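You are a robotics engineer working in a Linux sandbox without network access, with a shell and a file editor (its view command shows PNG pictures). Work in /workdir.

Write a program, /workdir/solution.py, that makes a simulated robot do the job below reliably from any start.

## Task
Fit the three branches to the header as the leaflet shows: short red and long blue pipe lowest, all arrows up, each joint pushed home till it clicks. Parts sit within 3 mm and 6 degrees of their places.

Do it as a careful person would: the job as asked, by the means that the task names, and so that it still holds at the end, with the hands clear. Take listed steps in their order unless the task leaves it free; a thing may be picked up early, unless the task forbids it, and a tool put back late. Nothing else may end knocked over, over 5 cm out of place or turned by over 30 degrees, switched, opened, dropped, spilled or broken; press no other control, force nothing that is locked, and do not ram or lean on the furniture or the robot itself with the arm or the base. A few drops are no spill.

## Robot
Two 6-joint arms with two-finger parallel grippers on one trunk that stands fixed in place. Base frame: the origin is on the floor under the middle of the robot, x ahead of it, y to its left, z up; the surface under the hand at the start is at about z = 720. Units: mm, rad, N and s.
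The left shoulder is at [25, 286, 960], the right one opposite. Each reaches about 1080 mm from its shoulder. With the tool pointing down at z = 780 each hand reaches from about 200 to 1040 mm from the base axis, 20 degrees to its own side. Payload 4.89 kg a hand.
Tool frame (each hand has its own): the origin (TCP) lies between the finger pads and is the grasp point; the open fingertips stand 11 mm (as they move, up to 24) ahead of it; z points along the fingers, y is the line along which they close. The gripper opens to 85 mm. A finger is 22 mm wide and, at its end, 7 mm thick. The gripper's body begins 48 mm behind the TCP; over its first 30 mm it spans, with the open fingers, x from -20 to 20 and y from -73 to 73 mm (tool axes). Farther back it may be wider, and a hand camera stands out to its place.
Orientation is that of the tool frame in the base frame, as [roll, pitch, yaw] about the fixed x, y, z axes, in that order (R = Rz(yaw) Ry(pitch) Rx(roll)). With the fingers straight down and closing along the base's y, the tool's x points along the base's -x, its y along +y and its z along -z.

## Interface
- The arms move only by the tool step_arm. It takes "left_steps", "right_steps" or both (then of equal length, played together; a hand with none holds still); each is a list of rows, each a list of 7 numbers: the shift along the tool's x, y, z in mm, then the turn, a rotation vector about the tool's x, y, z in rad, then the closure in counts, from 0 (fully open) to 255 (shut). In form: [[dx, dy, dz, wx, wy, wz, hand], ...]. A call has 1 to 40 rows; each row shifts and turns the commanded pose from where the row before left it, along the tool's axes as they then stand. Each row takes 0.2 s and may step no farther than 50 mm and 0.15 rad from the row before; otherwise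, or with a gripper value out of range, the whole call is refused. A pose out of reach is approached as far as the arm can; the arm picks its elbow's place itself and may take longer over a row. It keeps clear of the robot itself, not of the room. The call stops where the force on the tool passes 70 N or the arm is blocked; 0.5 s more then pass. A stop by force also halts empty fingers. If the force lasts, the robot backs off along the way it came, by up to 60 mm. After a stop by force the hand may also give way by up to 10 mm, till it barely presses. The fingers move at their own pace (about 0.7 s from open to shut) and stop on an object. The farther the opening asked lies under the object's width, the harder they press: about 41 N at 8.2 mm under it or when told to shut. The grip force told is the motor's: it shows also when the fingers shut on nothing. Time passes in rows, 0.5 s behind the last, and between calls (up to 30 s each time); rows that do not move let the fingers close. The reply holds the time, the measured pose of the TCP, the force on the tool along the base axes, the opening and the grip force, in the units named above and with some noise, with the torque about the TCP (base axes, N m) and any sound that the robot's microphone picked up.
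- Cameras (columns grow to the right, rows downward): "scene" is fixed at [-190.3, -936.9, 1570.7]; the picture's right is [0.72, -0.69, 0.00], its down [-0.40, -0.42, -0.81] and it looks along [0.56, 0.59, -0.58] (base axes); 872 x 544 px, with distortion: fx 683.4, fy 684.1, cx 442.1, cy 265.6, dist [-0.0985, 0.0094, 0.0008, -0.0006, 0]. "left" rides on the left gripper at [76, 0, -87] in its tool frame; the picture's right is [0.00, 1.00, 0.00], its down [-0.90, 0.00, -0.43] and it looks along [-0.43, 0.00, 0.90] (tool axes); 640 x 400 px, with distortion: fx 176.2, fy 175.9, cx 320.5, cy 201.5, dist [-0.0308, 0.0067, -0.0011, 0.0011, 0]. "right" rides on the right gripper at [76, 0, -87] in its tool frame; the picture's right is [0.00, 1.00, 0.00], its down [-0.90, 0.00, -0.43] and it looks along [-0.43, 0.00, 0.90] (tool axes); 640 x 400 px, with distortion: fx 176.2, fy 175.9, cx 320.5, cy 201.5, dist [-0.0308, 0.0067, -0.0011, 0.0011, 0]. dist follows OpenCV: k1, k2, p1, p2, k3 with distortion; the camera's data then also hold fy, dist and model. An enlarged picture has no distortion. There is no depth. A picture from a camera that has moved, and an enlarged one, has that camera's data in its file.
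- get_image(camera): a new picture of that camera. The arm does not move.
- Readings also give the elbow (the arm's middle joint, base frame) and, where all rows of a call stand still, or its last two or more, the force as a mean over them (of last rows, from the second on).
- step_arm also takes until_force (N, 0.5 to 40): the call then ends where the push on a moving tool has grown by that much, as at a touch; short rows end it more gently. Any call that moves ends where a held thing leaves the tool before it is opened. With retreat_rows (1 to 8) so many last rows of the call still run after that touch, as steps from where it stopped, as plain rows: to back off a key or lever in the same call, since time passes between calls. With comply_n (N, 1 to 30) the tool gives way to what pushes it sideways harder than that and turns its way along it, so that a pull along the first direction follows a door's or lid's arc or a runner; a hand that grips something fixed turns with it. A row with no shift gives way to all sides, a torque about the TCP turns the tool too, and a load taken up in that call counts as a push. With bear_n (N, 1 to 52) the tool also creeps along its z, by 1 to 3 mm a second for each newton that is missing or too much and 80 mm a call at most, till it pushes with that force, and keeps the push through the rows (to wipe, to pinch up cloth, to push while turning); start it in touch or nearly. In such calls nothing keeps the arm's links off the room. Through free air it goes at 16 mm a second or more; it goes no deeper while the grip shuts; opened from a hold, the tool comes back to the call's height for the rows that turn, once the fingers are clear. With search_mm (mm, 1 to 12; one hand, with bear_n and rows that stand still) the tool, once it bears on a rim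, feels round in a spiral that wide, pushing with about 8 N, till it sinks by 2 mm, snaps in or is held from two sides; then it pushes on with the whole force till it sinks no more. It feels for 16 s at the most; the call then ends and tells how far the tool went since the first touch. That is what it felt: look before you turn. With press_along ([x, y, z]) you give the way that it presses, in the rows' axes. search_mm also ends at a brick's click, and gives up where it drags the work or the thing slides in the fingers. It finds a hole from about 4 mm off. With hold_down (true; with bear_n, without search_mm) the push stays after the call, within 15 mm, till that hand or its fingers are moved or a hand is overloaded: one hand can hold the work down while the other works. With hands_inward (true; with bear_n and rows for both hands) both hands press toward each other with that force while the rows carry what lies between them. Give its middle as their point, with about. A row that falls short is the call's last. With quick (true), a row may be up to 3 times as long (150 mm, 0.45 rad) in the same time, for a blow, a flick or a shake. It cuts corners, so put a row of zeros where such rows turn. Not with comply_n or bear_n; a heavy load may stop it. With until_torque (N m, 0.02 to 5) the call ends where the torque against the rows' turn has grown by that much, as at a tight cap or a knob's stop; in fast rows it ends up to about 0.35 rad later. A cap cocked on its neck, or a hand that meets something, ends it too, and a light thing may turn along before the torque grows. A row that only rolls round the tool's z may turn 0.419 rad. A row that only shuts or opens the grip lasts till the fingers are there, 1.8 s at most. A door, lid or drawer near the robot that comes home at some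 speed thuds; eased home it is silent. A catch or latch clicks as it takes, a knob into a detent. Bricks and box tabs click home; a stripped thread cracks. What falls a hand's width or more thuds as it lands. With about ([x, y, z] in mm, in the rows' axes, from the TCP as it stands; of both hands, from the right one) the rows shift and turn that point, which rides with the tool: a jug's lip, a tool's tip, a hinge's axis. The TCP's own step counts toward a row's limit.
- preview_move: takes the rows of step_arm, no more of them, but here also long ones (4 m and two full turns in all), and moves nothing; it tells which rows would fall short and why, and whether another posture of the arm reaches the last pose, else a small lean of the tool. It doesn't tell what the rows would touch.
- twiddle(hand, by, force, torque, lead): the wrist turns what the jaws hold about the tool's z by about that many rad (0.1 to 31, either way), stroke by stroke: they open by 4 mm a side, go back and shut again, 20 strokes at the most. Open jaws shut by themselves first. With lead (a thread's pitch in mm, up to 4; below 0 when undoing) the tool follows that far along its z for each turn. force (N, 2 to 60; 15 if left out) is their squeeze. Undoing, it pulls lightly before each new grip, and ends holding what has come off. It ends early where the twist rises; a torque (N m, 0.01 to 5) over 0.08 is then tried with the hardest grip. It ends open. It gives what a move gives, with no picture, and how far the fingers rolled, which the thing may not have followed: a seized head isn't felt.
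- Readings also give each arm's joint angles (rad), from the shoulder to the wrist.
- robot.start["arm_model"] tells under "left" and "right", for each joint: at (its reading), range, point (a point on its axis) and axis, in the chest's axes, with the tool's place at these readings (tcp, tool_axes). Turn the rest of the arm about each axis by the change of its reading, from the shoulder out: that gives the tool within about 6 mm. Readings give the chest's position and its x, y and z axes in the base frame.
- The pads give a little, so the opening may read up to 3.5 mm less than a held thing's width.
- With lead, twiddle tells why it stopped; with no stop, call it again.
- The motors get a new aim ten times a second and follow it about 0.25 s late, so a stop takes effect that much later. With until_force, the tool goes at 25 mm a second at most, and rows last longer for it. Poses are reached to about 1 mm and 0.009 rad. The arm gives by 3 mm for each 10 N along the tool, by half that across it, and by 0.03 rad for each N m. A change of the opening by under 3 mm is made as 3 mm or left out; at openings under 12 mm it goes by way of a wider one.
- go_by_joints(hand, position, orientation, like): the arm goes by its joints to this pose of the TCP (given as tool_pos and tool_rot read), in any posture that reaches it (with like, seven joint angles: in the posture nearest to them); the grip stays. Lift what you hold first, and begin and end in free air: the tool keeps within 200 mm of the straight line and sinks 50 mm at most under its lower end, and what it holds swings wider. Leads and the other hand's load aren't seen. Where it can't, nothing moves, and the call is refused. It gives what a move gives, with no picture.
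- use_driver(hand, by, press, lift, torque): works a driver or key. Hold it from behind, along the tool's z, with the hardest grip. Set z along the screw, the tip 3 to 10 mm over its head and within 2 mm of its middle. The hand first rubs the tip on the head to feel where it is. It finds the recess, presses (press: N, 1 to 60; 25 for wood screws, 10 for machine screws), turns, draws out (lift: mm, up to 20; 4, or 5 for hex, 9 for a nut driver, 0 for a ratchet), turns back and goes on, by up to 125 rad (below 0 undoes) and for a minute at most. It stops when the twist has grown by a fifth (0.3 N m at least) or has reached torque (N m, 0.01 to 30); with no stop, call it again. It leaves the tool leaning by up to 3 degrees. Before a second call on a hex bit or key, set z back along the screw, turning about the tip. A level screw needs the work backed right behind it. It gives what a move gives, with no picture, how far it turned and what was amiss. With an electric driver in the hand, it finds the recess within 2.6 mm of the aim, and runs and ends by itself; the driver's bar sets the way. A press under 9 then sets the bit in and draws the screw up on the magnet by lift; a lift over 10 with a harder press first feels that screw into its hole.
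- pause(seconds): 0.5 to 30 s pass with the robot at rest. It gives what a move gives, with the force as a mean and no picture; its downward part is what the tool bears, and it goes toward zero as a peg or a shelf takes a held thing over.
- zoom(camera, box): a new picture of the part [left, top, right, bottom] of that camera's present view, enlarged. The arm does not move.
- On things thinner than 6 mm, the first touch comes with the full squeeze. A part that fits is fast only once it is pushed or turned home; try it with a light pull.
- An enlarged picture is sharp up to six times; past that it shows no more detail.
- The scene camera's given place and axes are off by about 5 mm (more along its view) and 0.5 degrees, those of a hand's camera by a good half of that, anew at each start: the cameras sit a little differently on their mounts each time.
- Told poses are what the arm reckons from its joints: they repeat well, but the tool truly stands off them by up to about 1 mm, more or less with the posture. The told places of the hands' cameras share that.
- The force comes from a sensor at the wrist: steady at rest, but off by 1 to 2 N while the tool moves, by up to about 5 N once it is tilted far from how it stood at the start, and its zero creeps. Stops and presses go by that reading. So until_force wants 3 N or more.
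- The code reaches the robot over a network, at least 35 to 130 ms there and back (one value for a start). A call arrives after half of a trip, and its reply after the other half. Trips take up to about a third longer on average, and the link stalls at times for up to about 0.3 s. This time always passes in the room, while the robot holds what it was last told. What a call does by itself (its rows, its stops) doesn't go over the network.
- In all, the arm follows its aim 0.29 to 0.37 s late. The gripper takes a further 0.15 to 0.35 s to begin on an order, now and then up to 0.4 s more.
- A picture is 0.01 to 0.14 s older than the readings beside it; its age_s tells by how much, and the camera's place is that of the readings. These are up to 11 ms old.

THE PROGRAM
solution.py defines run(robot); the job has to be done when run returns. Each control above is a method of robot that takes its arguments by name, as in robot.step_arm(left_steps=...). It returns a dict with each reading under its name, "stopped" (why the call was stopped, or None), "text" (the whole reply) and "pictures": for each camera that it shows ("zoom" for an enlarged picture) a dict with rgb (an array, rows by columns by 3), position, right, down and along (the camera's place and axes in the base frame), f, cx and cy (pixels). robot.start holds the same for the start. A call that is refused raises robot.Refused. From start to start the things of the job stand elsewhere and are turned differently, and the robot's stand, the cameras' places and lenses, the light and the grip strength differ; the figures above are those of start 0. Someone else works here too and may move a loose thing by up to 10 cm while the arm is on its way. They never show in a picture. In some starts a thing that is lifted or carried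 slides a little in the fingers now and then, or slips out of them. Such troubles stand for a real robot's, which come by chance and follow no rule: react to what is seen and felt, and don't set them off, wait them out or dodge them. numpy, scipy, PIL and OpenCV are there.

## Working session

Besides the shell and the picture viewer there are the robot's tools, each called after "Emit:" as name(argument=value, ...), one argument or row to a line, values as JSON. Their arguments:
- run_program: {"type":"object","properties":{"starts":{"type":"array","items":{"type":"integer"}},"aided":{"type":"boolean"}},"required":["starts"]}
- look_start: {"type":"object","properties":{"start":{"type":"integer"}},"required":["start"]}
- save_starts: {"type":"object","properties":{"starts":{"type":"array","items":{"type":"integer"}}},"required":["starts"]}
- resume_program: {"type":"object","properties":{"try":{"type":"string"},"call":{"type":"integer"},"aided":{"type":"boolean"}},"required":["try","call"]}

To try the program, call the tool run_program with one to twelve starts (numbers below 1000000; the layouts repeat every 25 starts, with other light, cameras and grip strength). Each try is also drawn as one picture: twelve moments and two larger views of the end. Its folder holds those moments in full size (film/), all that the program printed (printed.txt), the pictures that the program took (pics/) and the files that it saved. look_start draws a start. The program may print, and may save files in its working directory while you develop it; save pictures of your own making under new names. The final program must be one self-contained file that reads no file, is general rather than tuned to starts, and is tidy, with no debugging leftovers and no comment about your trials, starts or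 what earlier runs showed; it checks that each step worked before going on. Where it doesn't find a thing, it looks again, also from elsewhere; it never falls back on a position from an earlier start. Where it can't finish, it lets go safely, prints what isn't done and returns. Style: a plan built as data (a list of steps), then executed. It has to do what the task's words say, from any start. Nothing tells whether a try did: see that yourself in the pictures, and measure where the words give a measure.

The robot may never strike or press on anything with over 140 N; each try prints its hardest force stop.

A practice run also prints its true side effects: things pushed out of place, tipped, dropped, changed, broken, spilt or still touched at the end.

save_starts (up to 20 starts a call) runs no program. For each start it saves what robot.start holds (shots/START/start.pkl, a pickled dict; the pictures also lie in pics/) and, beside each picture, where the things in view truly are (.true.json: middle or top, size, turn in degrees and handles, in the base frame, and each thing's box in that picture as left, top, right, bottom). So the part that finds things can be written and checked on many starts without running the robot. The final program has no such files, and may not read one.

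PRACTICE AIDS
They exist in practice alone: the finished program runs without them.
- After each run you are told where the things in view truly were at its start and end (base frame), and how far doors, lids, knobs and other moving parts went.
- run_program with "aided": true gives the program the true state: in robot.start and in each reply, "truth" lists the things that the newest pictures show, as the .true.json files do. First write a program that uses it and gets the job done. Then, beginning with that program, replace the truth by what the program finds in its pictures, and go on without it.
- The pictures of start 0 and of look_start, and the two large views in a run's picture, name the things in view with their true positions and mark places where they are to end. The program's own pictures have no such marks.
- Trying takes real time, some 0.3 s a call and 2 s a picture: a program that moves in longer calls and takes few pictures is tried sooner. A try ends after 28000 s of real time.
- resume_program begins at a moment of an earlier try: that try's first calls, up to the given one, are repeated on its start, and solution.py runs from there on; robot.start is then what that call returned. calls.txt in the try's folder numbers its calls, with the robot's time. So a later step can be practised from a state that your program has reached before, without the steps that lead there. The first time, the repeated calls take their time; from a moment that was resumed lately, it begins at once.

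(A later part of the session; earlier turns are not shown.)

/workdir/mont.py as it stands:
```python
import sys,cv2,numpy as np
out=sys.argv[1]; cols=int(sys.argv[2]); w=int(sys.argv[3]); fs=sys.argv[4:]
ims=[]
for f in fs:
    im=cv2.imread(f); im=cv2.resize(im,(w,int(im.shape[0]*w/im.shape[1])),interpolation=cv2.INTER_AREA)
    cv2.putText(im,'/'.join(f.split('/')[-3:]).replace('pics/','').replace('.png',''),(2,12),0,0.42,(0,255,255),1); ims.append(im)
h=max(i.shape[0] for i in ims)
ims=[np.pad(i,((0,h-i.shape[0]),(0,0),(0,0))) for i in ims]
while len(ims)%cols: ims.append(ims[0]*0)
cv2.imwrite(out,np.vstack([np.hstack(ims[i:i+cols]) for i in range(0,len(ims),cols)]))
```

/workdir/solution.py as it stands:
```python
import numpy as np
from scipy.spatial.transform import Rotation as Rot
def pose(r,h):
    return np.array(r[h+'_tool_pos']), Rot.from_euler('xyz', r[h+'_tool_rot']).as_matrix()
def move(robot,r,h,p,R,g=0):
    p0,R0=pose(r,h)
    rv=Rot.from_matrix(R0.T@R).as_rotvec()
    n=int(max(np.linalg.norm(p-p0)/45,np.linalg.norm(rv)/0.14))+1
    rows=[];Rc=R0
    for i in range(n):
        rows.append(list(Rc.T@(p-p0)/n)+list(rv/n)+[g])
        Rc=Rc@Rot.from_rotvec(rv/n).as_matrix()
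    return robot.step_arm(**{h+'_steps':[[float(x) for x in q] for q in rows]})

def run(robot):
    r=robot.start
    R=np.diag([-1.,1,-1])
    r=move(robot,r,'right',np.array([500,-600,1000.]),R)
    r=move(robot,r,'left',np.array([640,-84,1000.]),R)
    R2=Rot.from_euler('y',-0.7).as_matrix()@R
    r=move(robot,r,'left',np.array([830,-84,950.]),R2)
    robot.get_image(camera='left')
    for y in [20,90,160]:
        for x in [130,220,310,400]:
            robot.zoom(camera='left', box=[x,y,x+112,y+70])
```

View /workdir/v/a.png

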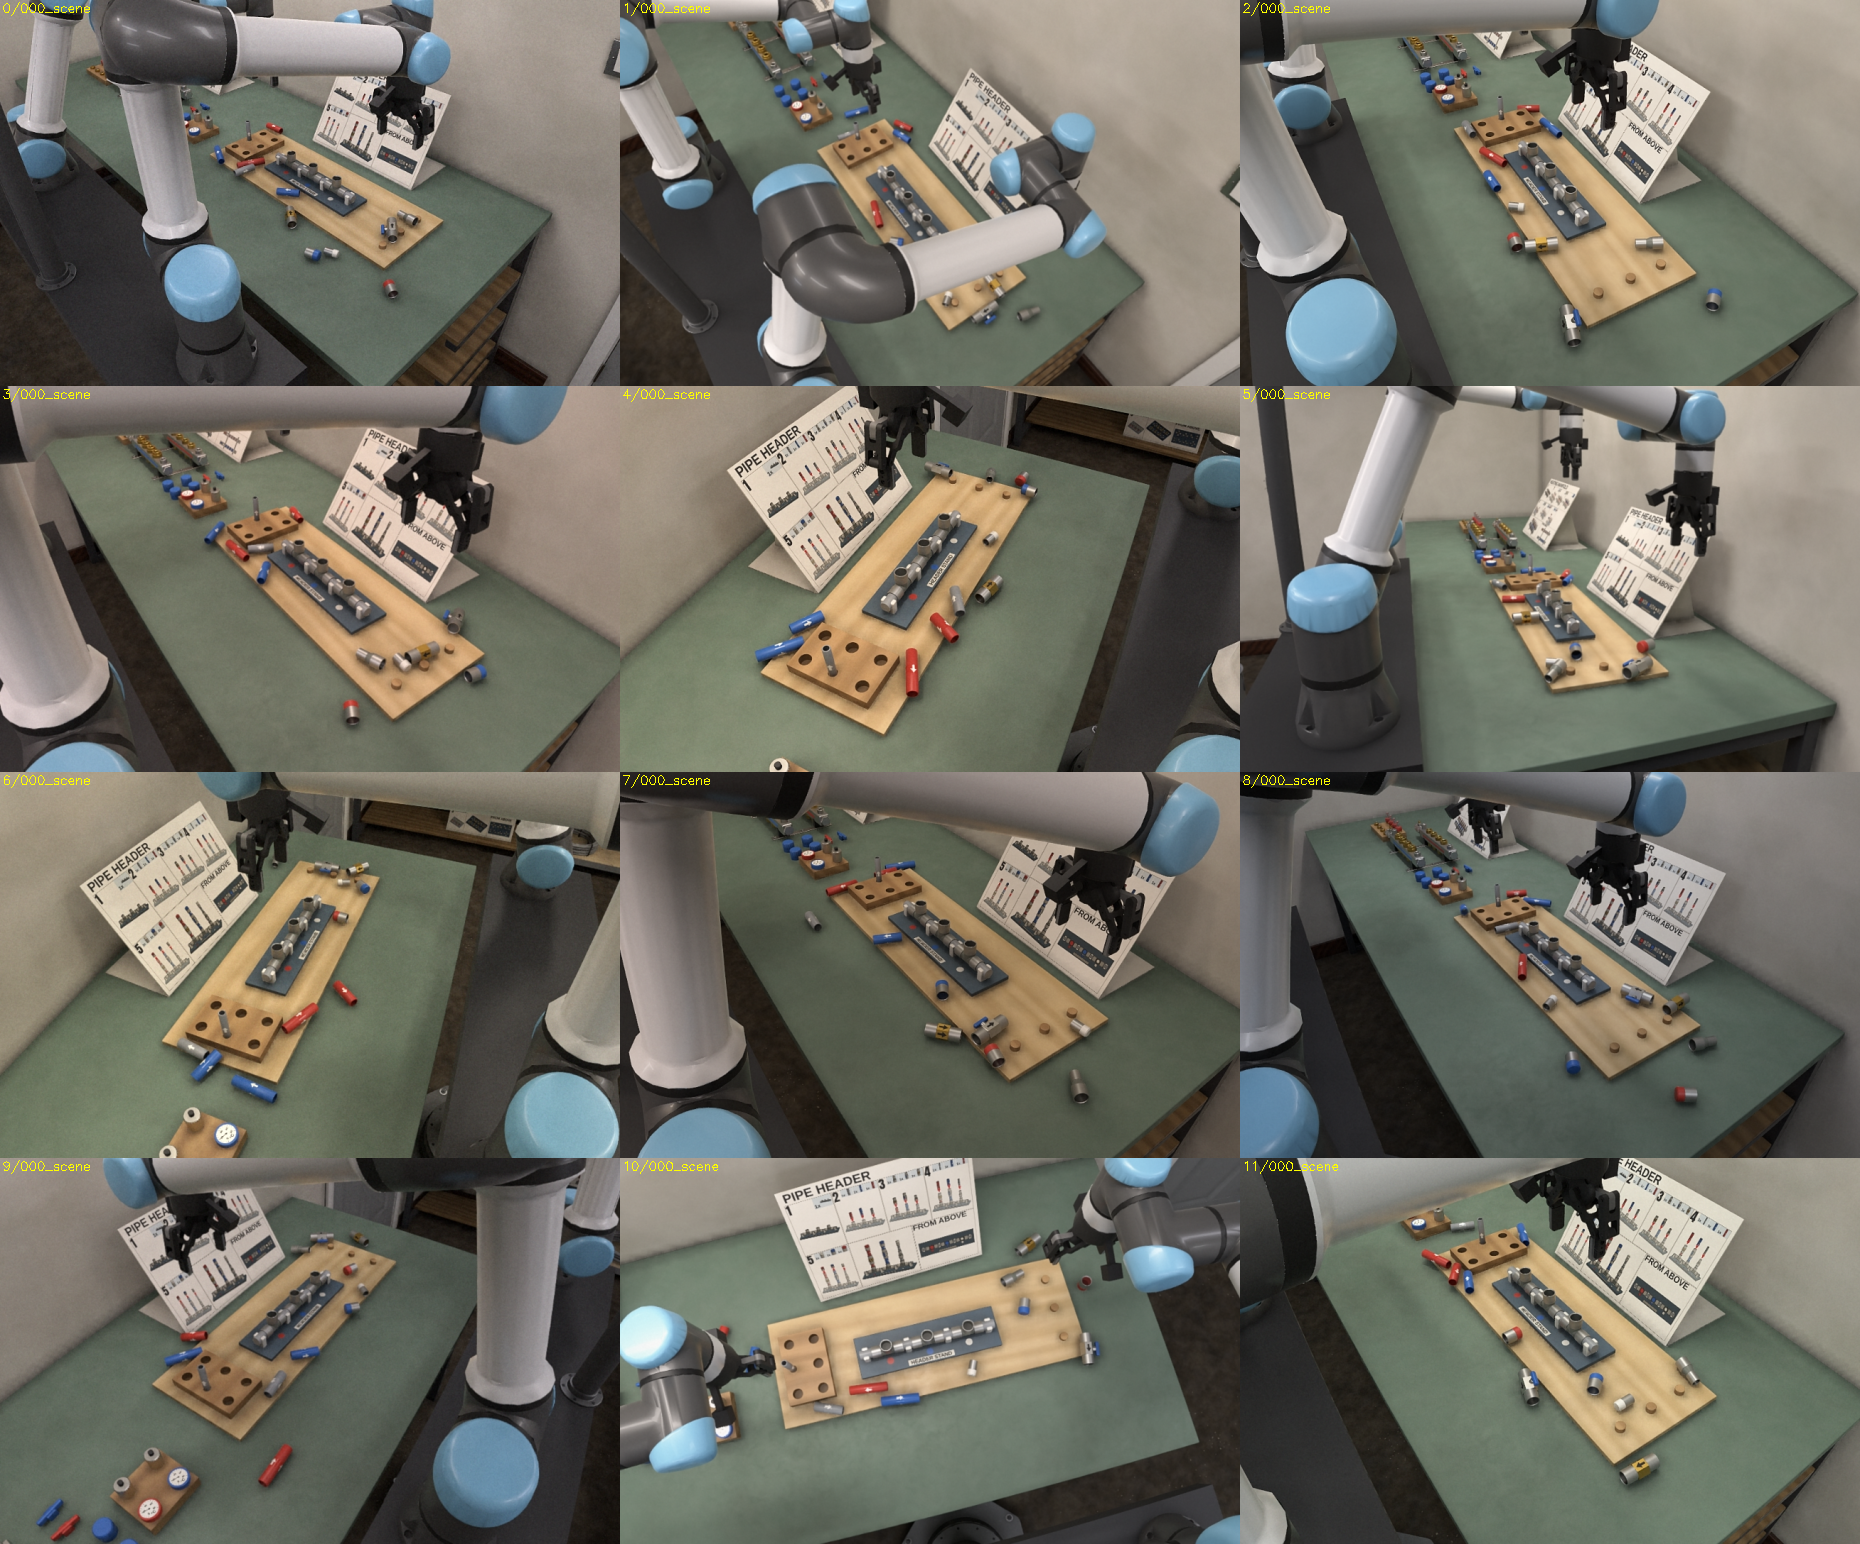

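View /workdir/v/b.png

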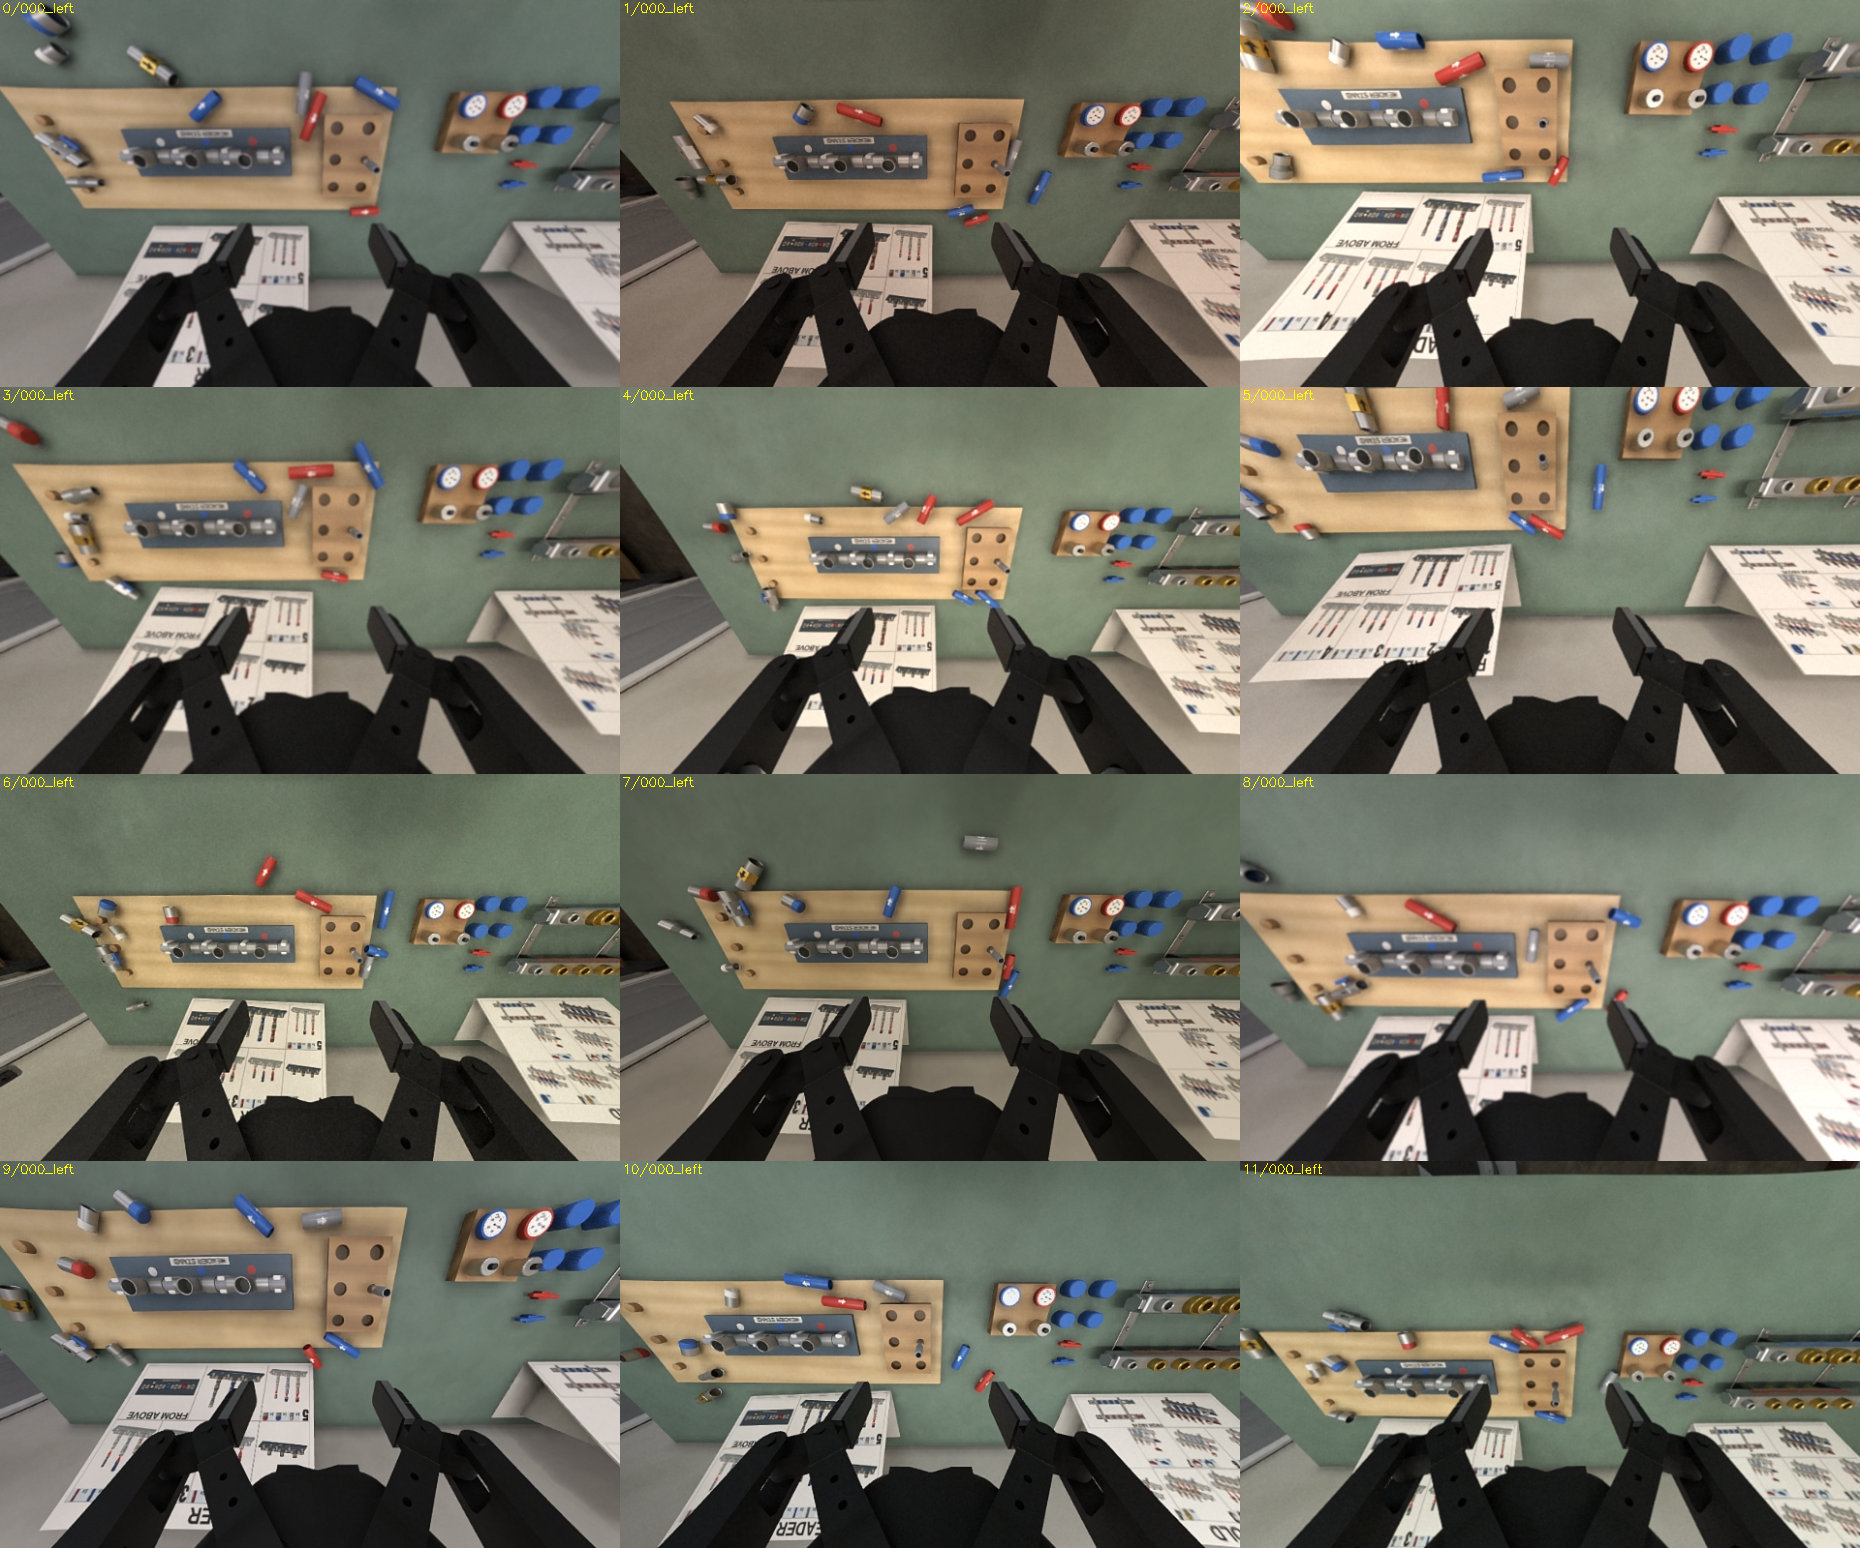

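```bash
cd /workdir; cat > exp_lib.py <<'E'
import numpy as np, pickle
from scipy.spatial.transform import Rotation as Rot
DOWN=np.diag([-1.,1,-1])
def Rz(d): return Rot.from_euler('z',d,degrees=True).as_matrix()
def Ry(d): return Rot.from_euler('y',d,degrees=True).as_matrix()
def Rx(d): return Rot.from_euler('x',d,degrees=True).as_matrix()
class B:
    def __init__(s,robot):
        s.robot=robot; s.r=robot.start; s.g={'left':0,'right':0}; s.log=[]
    def pose(s,h):
        return np.array(s.r[h+'_tool_pos']), Rot.from_euler('xyz', s.r[h+'_tool_rot']).as_matrix()
    def show(s,h,tag=''):
        r=s.r
        extra={k:v for k,v in r.items() if not k.startswith(('left','right','chest','truth','text','pictures','time','arm_model')) and v}
        print(tag,r['time_s'],r[h+'_tool_pos'],r[h+'_tool_rot'],'F',r[h+'_force'],'T',r[h+'_wrist_torque'],'w',r[h+'_gripper_width'],r[h+'_grasp_force'],extra)
    def move(s,h,p,R=None,g=None,step=45,**kw):
        p=np.array(p,float)
        p0,R0=s.pose(h)
        if R is None: R=R0
        if g is not None: s.g[h]=g
        rv=Rot.from_matrix(R0.T@R).as_rotvec()
        n=int(max(np.linalg.norm(p-p0)/step,np.linalg.norm(rv)/0.14))+1
        rows=[];Rc=R0
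        for i in range(n):
            rows.append([float(x) for x in list(Rc.T@(p-p0)/n)+list(rv/n)+[s.g[h]]])
            Rc=Rc@Rot.from_rotvec(rv/n).as_matrix()
        for i in range(0,n,40):
            s.r=s.robot.step_arm(**{h+'_steps':rows[i:i+40]},**kw)
        return s.r
    def rows(s,h,shifts,**kw):
        R=s.pose(h)[1]
        s.r=s.robot.step_arm(**{h+'_steps':[[float(x) for x in list(R.T@np.array(d,float))+[0,0,0,s.g[h]]] for d in shifts]},**kw)
        return s.r
    def grip(s,h,g,n=3):
        s.g[h]=g
        s.r=s.robot.step_arm(**{h+'_steps':[[0,0,0,0,0,0,g]]*n})
    def zoom(s,h,P,z=6,tag=''):
        p,R=s.pose(h)
        c=p+R@[76,0,-87]; A=np.array([[0,1,0],[-.903,0,-.43],[-.43,0,.903]])@R.T
        q=A@(np.array(P)-c); u=q[:2]/q[2]; r2=u@u; u=u*(1-.0308*r2+.0067*r2*r2)*176+[320.5,201.5]
        w,hh=320/z,200/z
        u=np.clip(u,[w,hh],[640-w,400-hh])
        s.r=s.robot.zoom(camera=h,box=[int(u[0]-w),int(u[1]-hh),int(u[0]-w)+int(2*w),int(u[1]-hh)+int(2*hh)])
        s.log.append((tag,h,s.r))
        return s.r
    def save(s): pickle.dump(s.log,open('log.pkl','wb'))
    def truth(s,n):
        return [t for t in s.r['truth'] if t['name']==n]
E
cat exp_lib.py > solution.py; cat >> solution.py <<'E'
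def run(robot):
    b=B(robot)
    T={t['name']:np.array(t['centre']) for t in robot.start['truth']}
    for n in ['ball valve','pipe reducer','red stop end','white stop end','blue stop end','check valve']:
        for k,(d,R) in enumerate([((76,0,200-87),DOWN),((-30,0,80),DOWN)]):
            b.move('right',T[n]+d,R)
            b.zoom('right',T[n],6 if k==0 else 5,n)
    b.move('right',[500,-400,1000],DOWN)
    for n in ['thick grey pipe','thin grey pipe','short blue pipe']:
        for k,(d,R) in enumerate([((76,0,200-87),DOWN),((-60,0,110),DOWN)]):
            b.move('left',T[n]+d,R)
            b.zoom('left',T[n],5,n)
    b.save()
E
```

```text
(no output)
```

Emit:
run_program(
  starts=[0],
  aided=true,
)

```text
start 0: the program crashed; ended at 2 s after 2 calls; force stops 0; side effects: none; picture: runs/005_start0/film.png
truly, at the start (base frame, mm): short red pipe middle [775.0, 259.0, 743.0], turned 6.0 degrees; check valve middle [487.0, -147.0, 734.0], turned 144.0 degrees; long red pipe middle [570.0, 134.0, 743.0], turned -113.0 degrees; red stop end middle [475.0, -505.0, 733.0], turned -33.0 degrees; long blue pipe middle [530.0, 250.0, 743.0], turned -26.0 degrees; ball valve middle [627.0, -379.0, 746.0], turned 130.0 degrees; short blue pipe middle [550.0, -66.0, 743.0], turned 36.0 degrees; blue stop end middle [428.0, -295.0, 734.0], turned 19.0 degrees; thick grey pipe middle [532.0, 118.0, 743.0], turned 81.0 degrees; pipe reducer middle [702.0, -380.0, 744.0], turned 23.0 degrees; thin grey pipe middle [648.0, 240.0, 780.0], turned -90.0 degrees; white stop end middle [468.0, -322.0, 730.0], turned -158.0 degrees; header kit board middle [648.0, -80.0, 737.0], turned -90.0 degrees; header stand middle [638.0, -80.0, 768.0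], turned -90.0 degrees; air vent middle [610.0, 424.0, 762.0], turned -90.0 degrees; blue thermometer middle [548.0, 424.0, 743.0], turned -90.0 degrees
truly, at the end (base frame, mm): short red pipe middle [775.0, 259.0, 743.0], turned 6.0 degrees; check valve middle [487.0, -147.0, 734.0], turned 144.0 degrees; long red pipe middle [570.0, 134.0, 743.0], turned -113.0 degrees; red stop end middle [475.0, -505.0, 733.0], turned -33.0 degrees; long blue pipe middle [530.0, 250.0, 743.0], turned -26.0 degrees; ball valve middle [627.0, -379.0, 746.0], turned 130.0 degrees; short blue pipe middle [550.0, -66.0, 743.0], turned 36.0 degrees; blue stop end middle [428.0, -295.0, 734.0], turned 19.0 degrees; thick grey pipe middle [532.0, 118.0, 743.0], turned 81.0 degrees; pipe reducer middle [702.0, -380.0, 744.0], turned 23.0 degrees; thin grey pipe middle [648.0, 240.0, 780.0], turned -90.0 degrees; white stop end middle [468.0, -322.0, 730.0], turned -158.0 degrees; header stand middle [638.0, -80.0, 768.0], turned -90.0 degrees; header kit board middle [648.0, -80.0, 737.0], turned -90.0 degrees; leaflet middle [931.0, -84.0, 853.0], turned -90.0 degrees; air vent middle [610.0, 424.0, 762.0], turned -90.0 degrees
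Traceback (most recent call last):
  File "solution.py", line 54, in run
    b.move('right',T[n]+d,R)
    ~~~~~~^^^^^^^^^^^^^^^^^^
  File "solution.py", line 18, in move
    p0,R0=s.pose(h)
          ~~~~~~^^^
  File "solution.py", line 11, in pose
    return np.array(s.r[h+'_tool_pos']), Rot.from_euler('xyz', s.r[h+'_tool_rot']).as_matrix()
                    ~~~^^^^^^^^^^^^^^^
KeyError: 'right_tool_pos'
```

```bash
cd /workdir; python3 - <<'E'
for f in ['exp_lib.py','solution.py']:
    s=open(f).read()
    s=s.replace("s.r=s.robot.zoom(","r=s.robot.zoom(").replace("s.log.append((tag,h,s.r))\n        return s.r","s.log.append((tag,h,r,s.pose(h)))\n        if len(s.log)==1: print(r.keys(),r['text'])\n        return r")
    open(f,'w').write(s)
E
```

```text
(no output)
```

Emit:
run_program(
  starts=[0],
  aided=true,
)

```text
start 0: the program ran to its end; ended at 33 s after 37 calls; force stops 0; side effects: none; picture: runs/006_start0/film.png
truly, at the start (base frame, mm): short red pipe middle [775.0, 259.0, 743.0], turned 6.0 degrees; check valve middle [487.0, -147.0, 734.0], turned 144.0 degrees; long red pipe middle [570.0, 134.0, 743.0], turned -113.0 degrees; red stop end middle [475.0, -505.0, 733.0], turned -33.0 degrees; long blue pipe middle [530.0, 250.0, 743.0], turned -26.0 degrees; ball valve middle [627.0, -379.0, 746.0], turned 130.0 degrees; short blue pipe middle [550.0, -66.0, 743.0], turned 36.0 degrees; blue stop end middle [428.0, -295.0, 734.0], turned 19.0 degrees; thick grey pipe middle [532.0, 118.0, 743.0], turned 81.0 degrees; pipe reducer middle [702.0, -380.0, 744.0], turned 23.0 degrees; thin grey pipe middle [648.0, 240.0, 780.0], turned -90.0 degrees; white stop end middle [468.0, -322.0, 730.0], turned -158.0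 degrees; header kit board middle [648.0, -80.0, 737.0], turned -90.0 degrees; header stand middle [638.0, -80.0, 768.0], turned -90.0 degrees; air vent middle [610.0, 424.0, 762.0], turned -90.0 degrees; blue thermometer middle [548.0, 424.0, 743.0], turned -90.0 degrees
truly, at the end (base frame, mm): short red pipe middle [775.0, 259.0, 743.0], turned 6.0 degrees; check valve middle [487.0, -147.0, 734.0], turned 144.0 degrees; long red pipe middle [570.0, 134.0, 743.0], turned -113.0 degrees; red stop end middle [475.0, -505.0, 733.0], turned -33.0 degrees; long blue pipe middle [530.0, 250.0, 743.0], turned -26.0 degrees; ball valve middle [627.0, -379.0, 746.0], turned 130.0 degrees; short blue pipe middle [550.0, -66.0, 743.0], turned 36.0 degrees; blue stop end middle [428.0, -295.0, 734.0], turned 19.0 degrees; thick grey pipe middle [532.0, 118.0, 743.0], turned 81.0 degrees; pipe reducer middle [702.0, -380.0, 744.0], turned 23.0 degrees; thin grey pipe middle [648.0, 240.0, 780.0], turned -90.0 degrees; white stop end middle [468.0, -322.0, 730.0], turned -158.0 degrees; header stand middle [638.0, -80.0, 768.0], turned -90.0 degrees; header kit board middle [648.0, -80.0, 737.0], turned -90.0 degrees; leaflet middle [931.0, -84.0, 853.0], turned -90.0 degrees
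dict_keys(['stopped', 'text', '5.87 times; it has an f, cx and cy of its own', 'truth', 'pictures']) 5.87 times; it has an f, cx and cy of its own
```

```bash
cd /workdir; python3 mont.py v/a.png 3 640 runs/006*/pics/*zoom.png; ls runs/006*
```

```text
calls.txt
film
film.png
log.pkl
pics
printed.txt
solution.py
```

View /workdir/v/a.png

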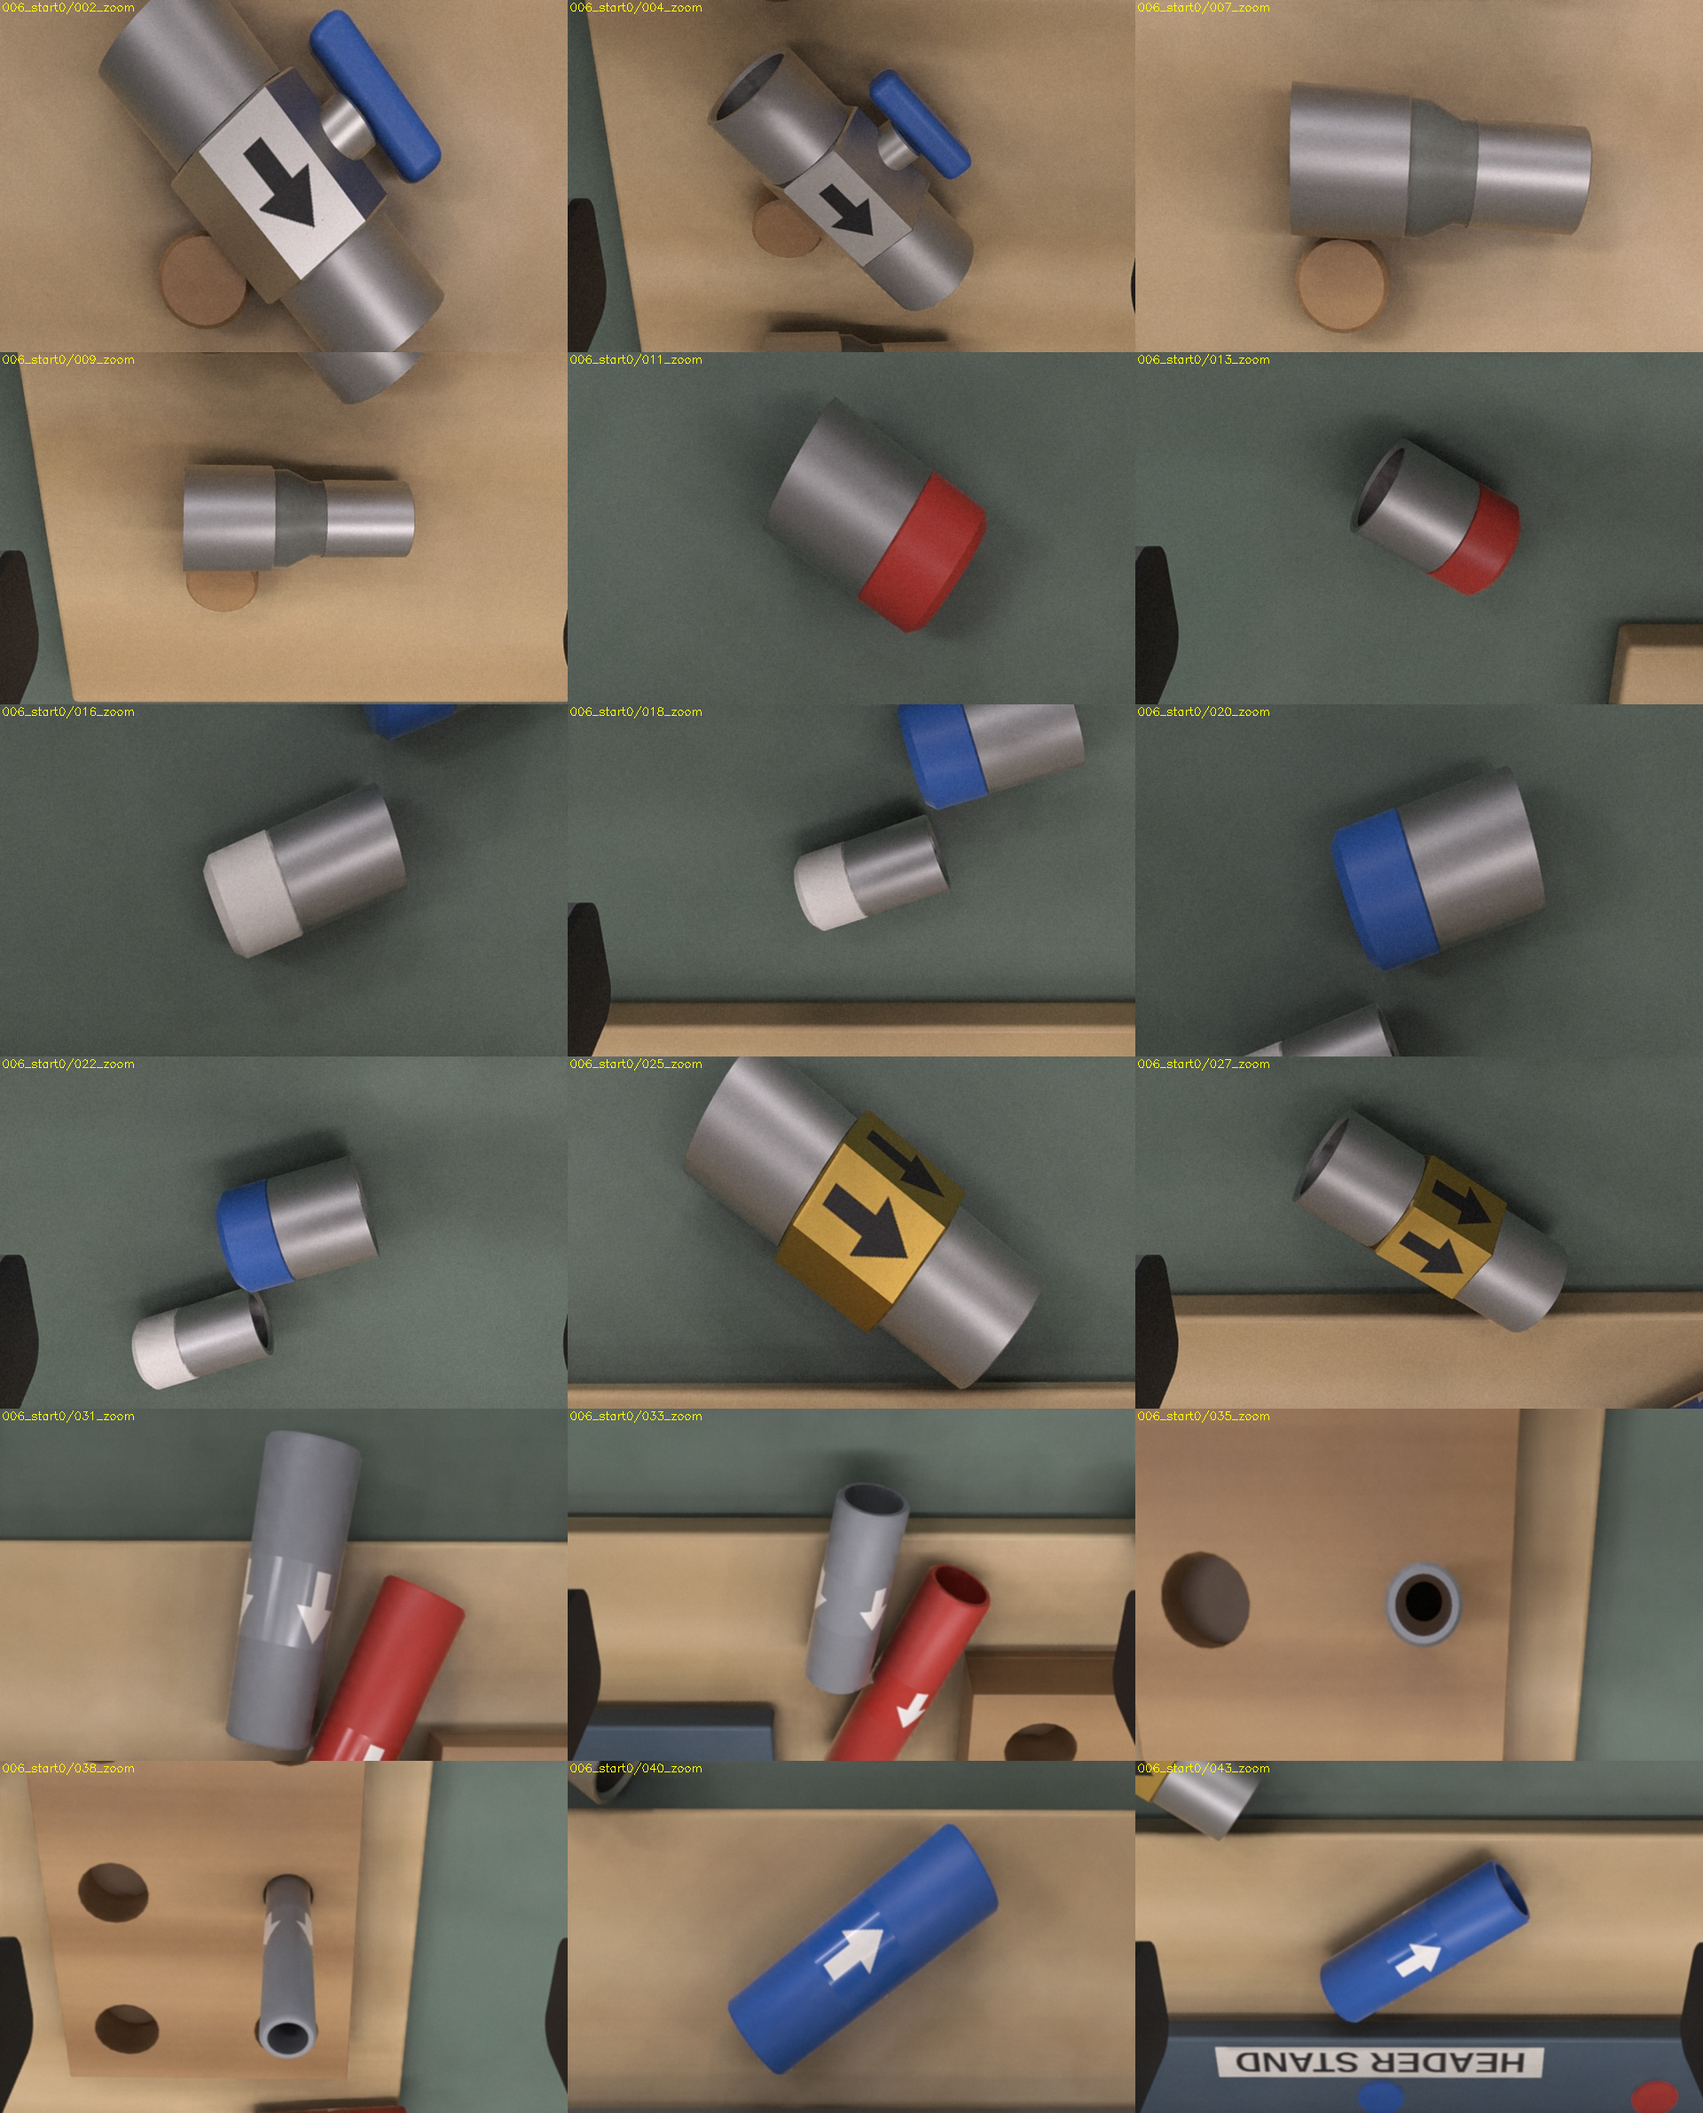

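```bash
cd /workdir; python3 - <<'E'
import json,numpy as np
j=json.load(open('runs/002_start0/pics/006_zoom.json'))
def bp(u,v,z):
    d=np.array(j['along'])+(u-j['cx'])/j['f']*np.array(j['right'])+(v-j['cy'])/j['f']*np.array(j['down'])
    c=np.array(j['position']); return (c+d*(z-c[2])/d[2]).round(1)
for n,u,v,z in [('r',289,212,804),('b',172,212,804),('w',54,211,804),('dot r',307,172,742),('dot b',205,172,742),('dot w',102,171,742),('st',386,142,742),('st',390,246,742),('rack',461,113,754),('rack',587,113,754),('rack',456,290,754),('board',617,54,732),('hole',487,142,754),('hole',556,142,754),('hole',483,210,754),('hole',480,269,754)]: print(n,bp(u,v,z))
E
cat exp_lib.py > solution.py; cat >> solution.py <<'E'
def run(robot):
    b=B(robot)
    # the left hand poses, the right one looks at it
    b.move('left',[560,60,1000],DOWN)
    RR=Rx(65)@Rz(90)@DOWN@Rz(180)
    RR=Rx(62)@Rz(90)@DOWN
    b.move('right',[540,-260,1090],RR)
    b.show('right')
    for yaw,g in [(0,0),(90,0),(90,160),(90,255),(-90,185)]:
        b.move('left',[560,60,1000],Rz(yaw)@DOWN,g); b.grip('left',g); b.show('left')
        b.zoom('right',[560,60,1080],3,'grip')
        b.zoom('left',b.pose('left')[0],3,'own')
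    b.save()
E
```

```text
r [638.4  16.4 804. ]
b [638.2 -77.4 804. ]
w [ 637.3 -171.7  804. ]
dot r [616.3  15.  742. ]
dot b [616.1 -79.7 742. ]
dot w [ 615.1 -175.   742. ]
st [590.5  89.8 742. ]
st [688.7  88.5 742. ]
rack [567.1 155.5 754. ]
rack [567.3 261.4 754. ]
rack [732.6 155.9 754. ]
board [522.5 286.9 732. ]
hole [589.8 178.8 754. ]
hole [589.9 238.6 754. ]
hole [649.2 178.9 754. ]
hole [709.1 179.4 754. ]
```

Emit:
run_program(
  starts=[0],
)

```text
start 0: the program ran to its end; ended at 25 s after 22 calls; force stops 0; side effects: none; picture: runs/007_start0/film.png
truly, at the start (base frame, mm): short red pipe middle [775.0, 259.0, 743.0], turned 6.0 degrees; check valve middle [487.0, -147.0, 734.0], turned 144.0 degrees; long red pipe middle [570.0, 134.0, 743.0], turned -113.0 degrees; red stop end middle [475.0, -505.0, 733.0], turned -33.0 degrees; long blue pipe middle [530.0, 250.0, 743.0], turned -26.0 degrees; ball valve middle [627.0, -379.0, 746.0], turned 130.0 degrees; short blue pipe middle [550.0, -66.0, 743.0], turned 36.0 degrees; blue stop end middle [428.0, -295.0, 734.0], turned 19.0 degrees; thick grey pipe middle [532.0, 118.0, 743.0], turned 81.0 degrees; pipe reducer middle [702.0, -380.0, 744.0], turned 23.0 degrees; thin grey pipe middle [648.0, 240.0, 780.0], turned -90.0 degrees; white stop end middle [468.0, -322.0, 730.0], turned -158.0 degrees; header kit board middle [648.0, -80.0, 737.0], turned -90.0 degrees; header stand middle [638.0, -80.0, 768.0], turned -90.0 degrees; air vent middle [610.0, 424.0, 762.0], turned -90.0 degrees; blue thermometer middle [548.0, 424.0, 743.0], turned -90.0 degrees
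truly, at the end (base frame, mm): short red pipe middle [775.0, 259.0, 743.0], turned 6.0 degrees; check valve middle [487.0, -147.0, 734.0], turned 144.0 degrees; long red pipe middle [570.0, 134.0, 743.0], turned -113.0 degrees; red stop end middle [475.0, -505.0, 733.0], turned -33.0 degrees; long blue pipe middle [530.0, 250.0, 743.0], turned -26.0 degrees; ball valve middle [627.0, -379.0, 746.0], turned 130.0 degrees; short blue pipe middle [550.0, -66.0, 743.0], turned 36.0 degrees; blue stop end middle [428.0, -295.0, 734.0], turned 19.0 degrees; thick grey pipe middle [532.0, 118.0, 743.0], turned 81.0 degrees; pipe reducer middle [702.0, -380.0, 744.0], turned 23.0 degrees; thin grey pipe middle [648.0, 240.0, 780.0], turned -90.0 degrees; white stop end middle [468.0, -322.0, 730.0], turned -158.0 degrees; header stand middle [638.0, -80.0, 768.0], turned -90.0 degrees; header kit board middle [648.0, -80.0, 737.0], turned -90.0 degrees; air vent middle [610.0, 424.0, 762.0], turned -90.0 degrees; leaflet middle [931.0, -84.0, 853.0], turned -90.0 degrees
 4.8 [539.8, -260.0, 1091.0] [-3.14, 1.084, -1.573] F [1.8, 2.0, -0.8] T [0.04, 0.02, 0.16] w 85.2 0.0 {}
 7.1 [559.1, 60.2, 999.7] [-3.141, 0.001, 3.14] F [0.3, 0.8, -0.5] T [-0.09, 0.06, 0.02] w 85.2 0.1 {}
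dict_keys(['stopped', 'text', '2.92 times; it has an f, cx and cy of its own', 'pictures']) 2.92 times; it has an f, cx and cy of its own
 11.6 [560.6, 59.4, 999.9] [-3.141, 0.002, -1.567] F [-0.4, 0.0, -0.9] T [0.02, -0.04, 0.0] w 85.2 0.0 {}
 14.8 [559.7, 60.1, 1000.1] [-3.141, 0.002, -1.567] F [-0.3, -0.1, -0.7] T [0.03, -0.03, 0.02] w 31.9 0.0 {}
 17.8 [559.7, 60.1, 1000.2] [-3.141, 0.002, -1.576] F [-0.1, 0.0, -0.2] T [-0.01, -0.01, 0.03] w 0.0 31.5 {}
 24.6 [559.7, 60.2, 1000.5] [-3.14, 0.0, 1.573] F [-0.4, -0.1, -0.5] T [0.04, -0.04, 0.0] w 22.8 0.2 {}
```

```bash
cd /workdir; python3 mont.py v/a.png 2 640 runs/007*/pics/*zoom.png; cat runs/007*/printed.txt
```

```text
 4.8 [539.8, -260.0, 1091.0] [-3.14, 1.084, -1.573] F [1.8, 2.0, -0.8] T [0.04, 0.02, 0.16] w 85.2 0.0 {}
 7.1 [559.1, 60.2, 999.7] [-3.141, 0.001, 3.14] F [0.3, 0.8, -0.5] T [-0.09, 0.06, 0.02] w 85.2 0.1 {}
dict_keys(['stopped', 'text', '2.92 times; it has an f, cx and cy of its own', 'pictures']) 2.92 times; it has an f, cx and cy of its own
 11.6 [560.6, 59.4, 999.9] [-3.141, 0.002, -1.567] F [-0.4, 0.0, -0.9] T [0.02, -0.04, 0.0] w 85.2 0.0 {}
 14.8 [559.7, 60.1, 1000.1] [-3.141, 0.002, -1.567] F [-0.3, -0.1, -0.7] T [0.03, -0.03, 0.02] w 31.9 0.0 {}
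 17.8 [559.7, 60.1, 1000.2] [-3.141, 0.002, -1.576] F [-0.1, 0.0, -0.2] T [-0.01, -0.01, 0.03] w 0.0 31.5 {}
 24.6 [559.7, 60.2, 1000.5] [-3.14, 0.0, 1.573] F [-0.4, -0.1, -0.5] T [0.04, -0.04, 0.0] w 22.8 0.2 {}
```

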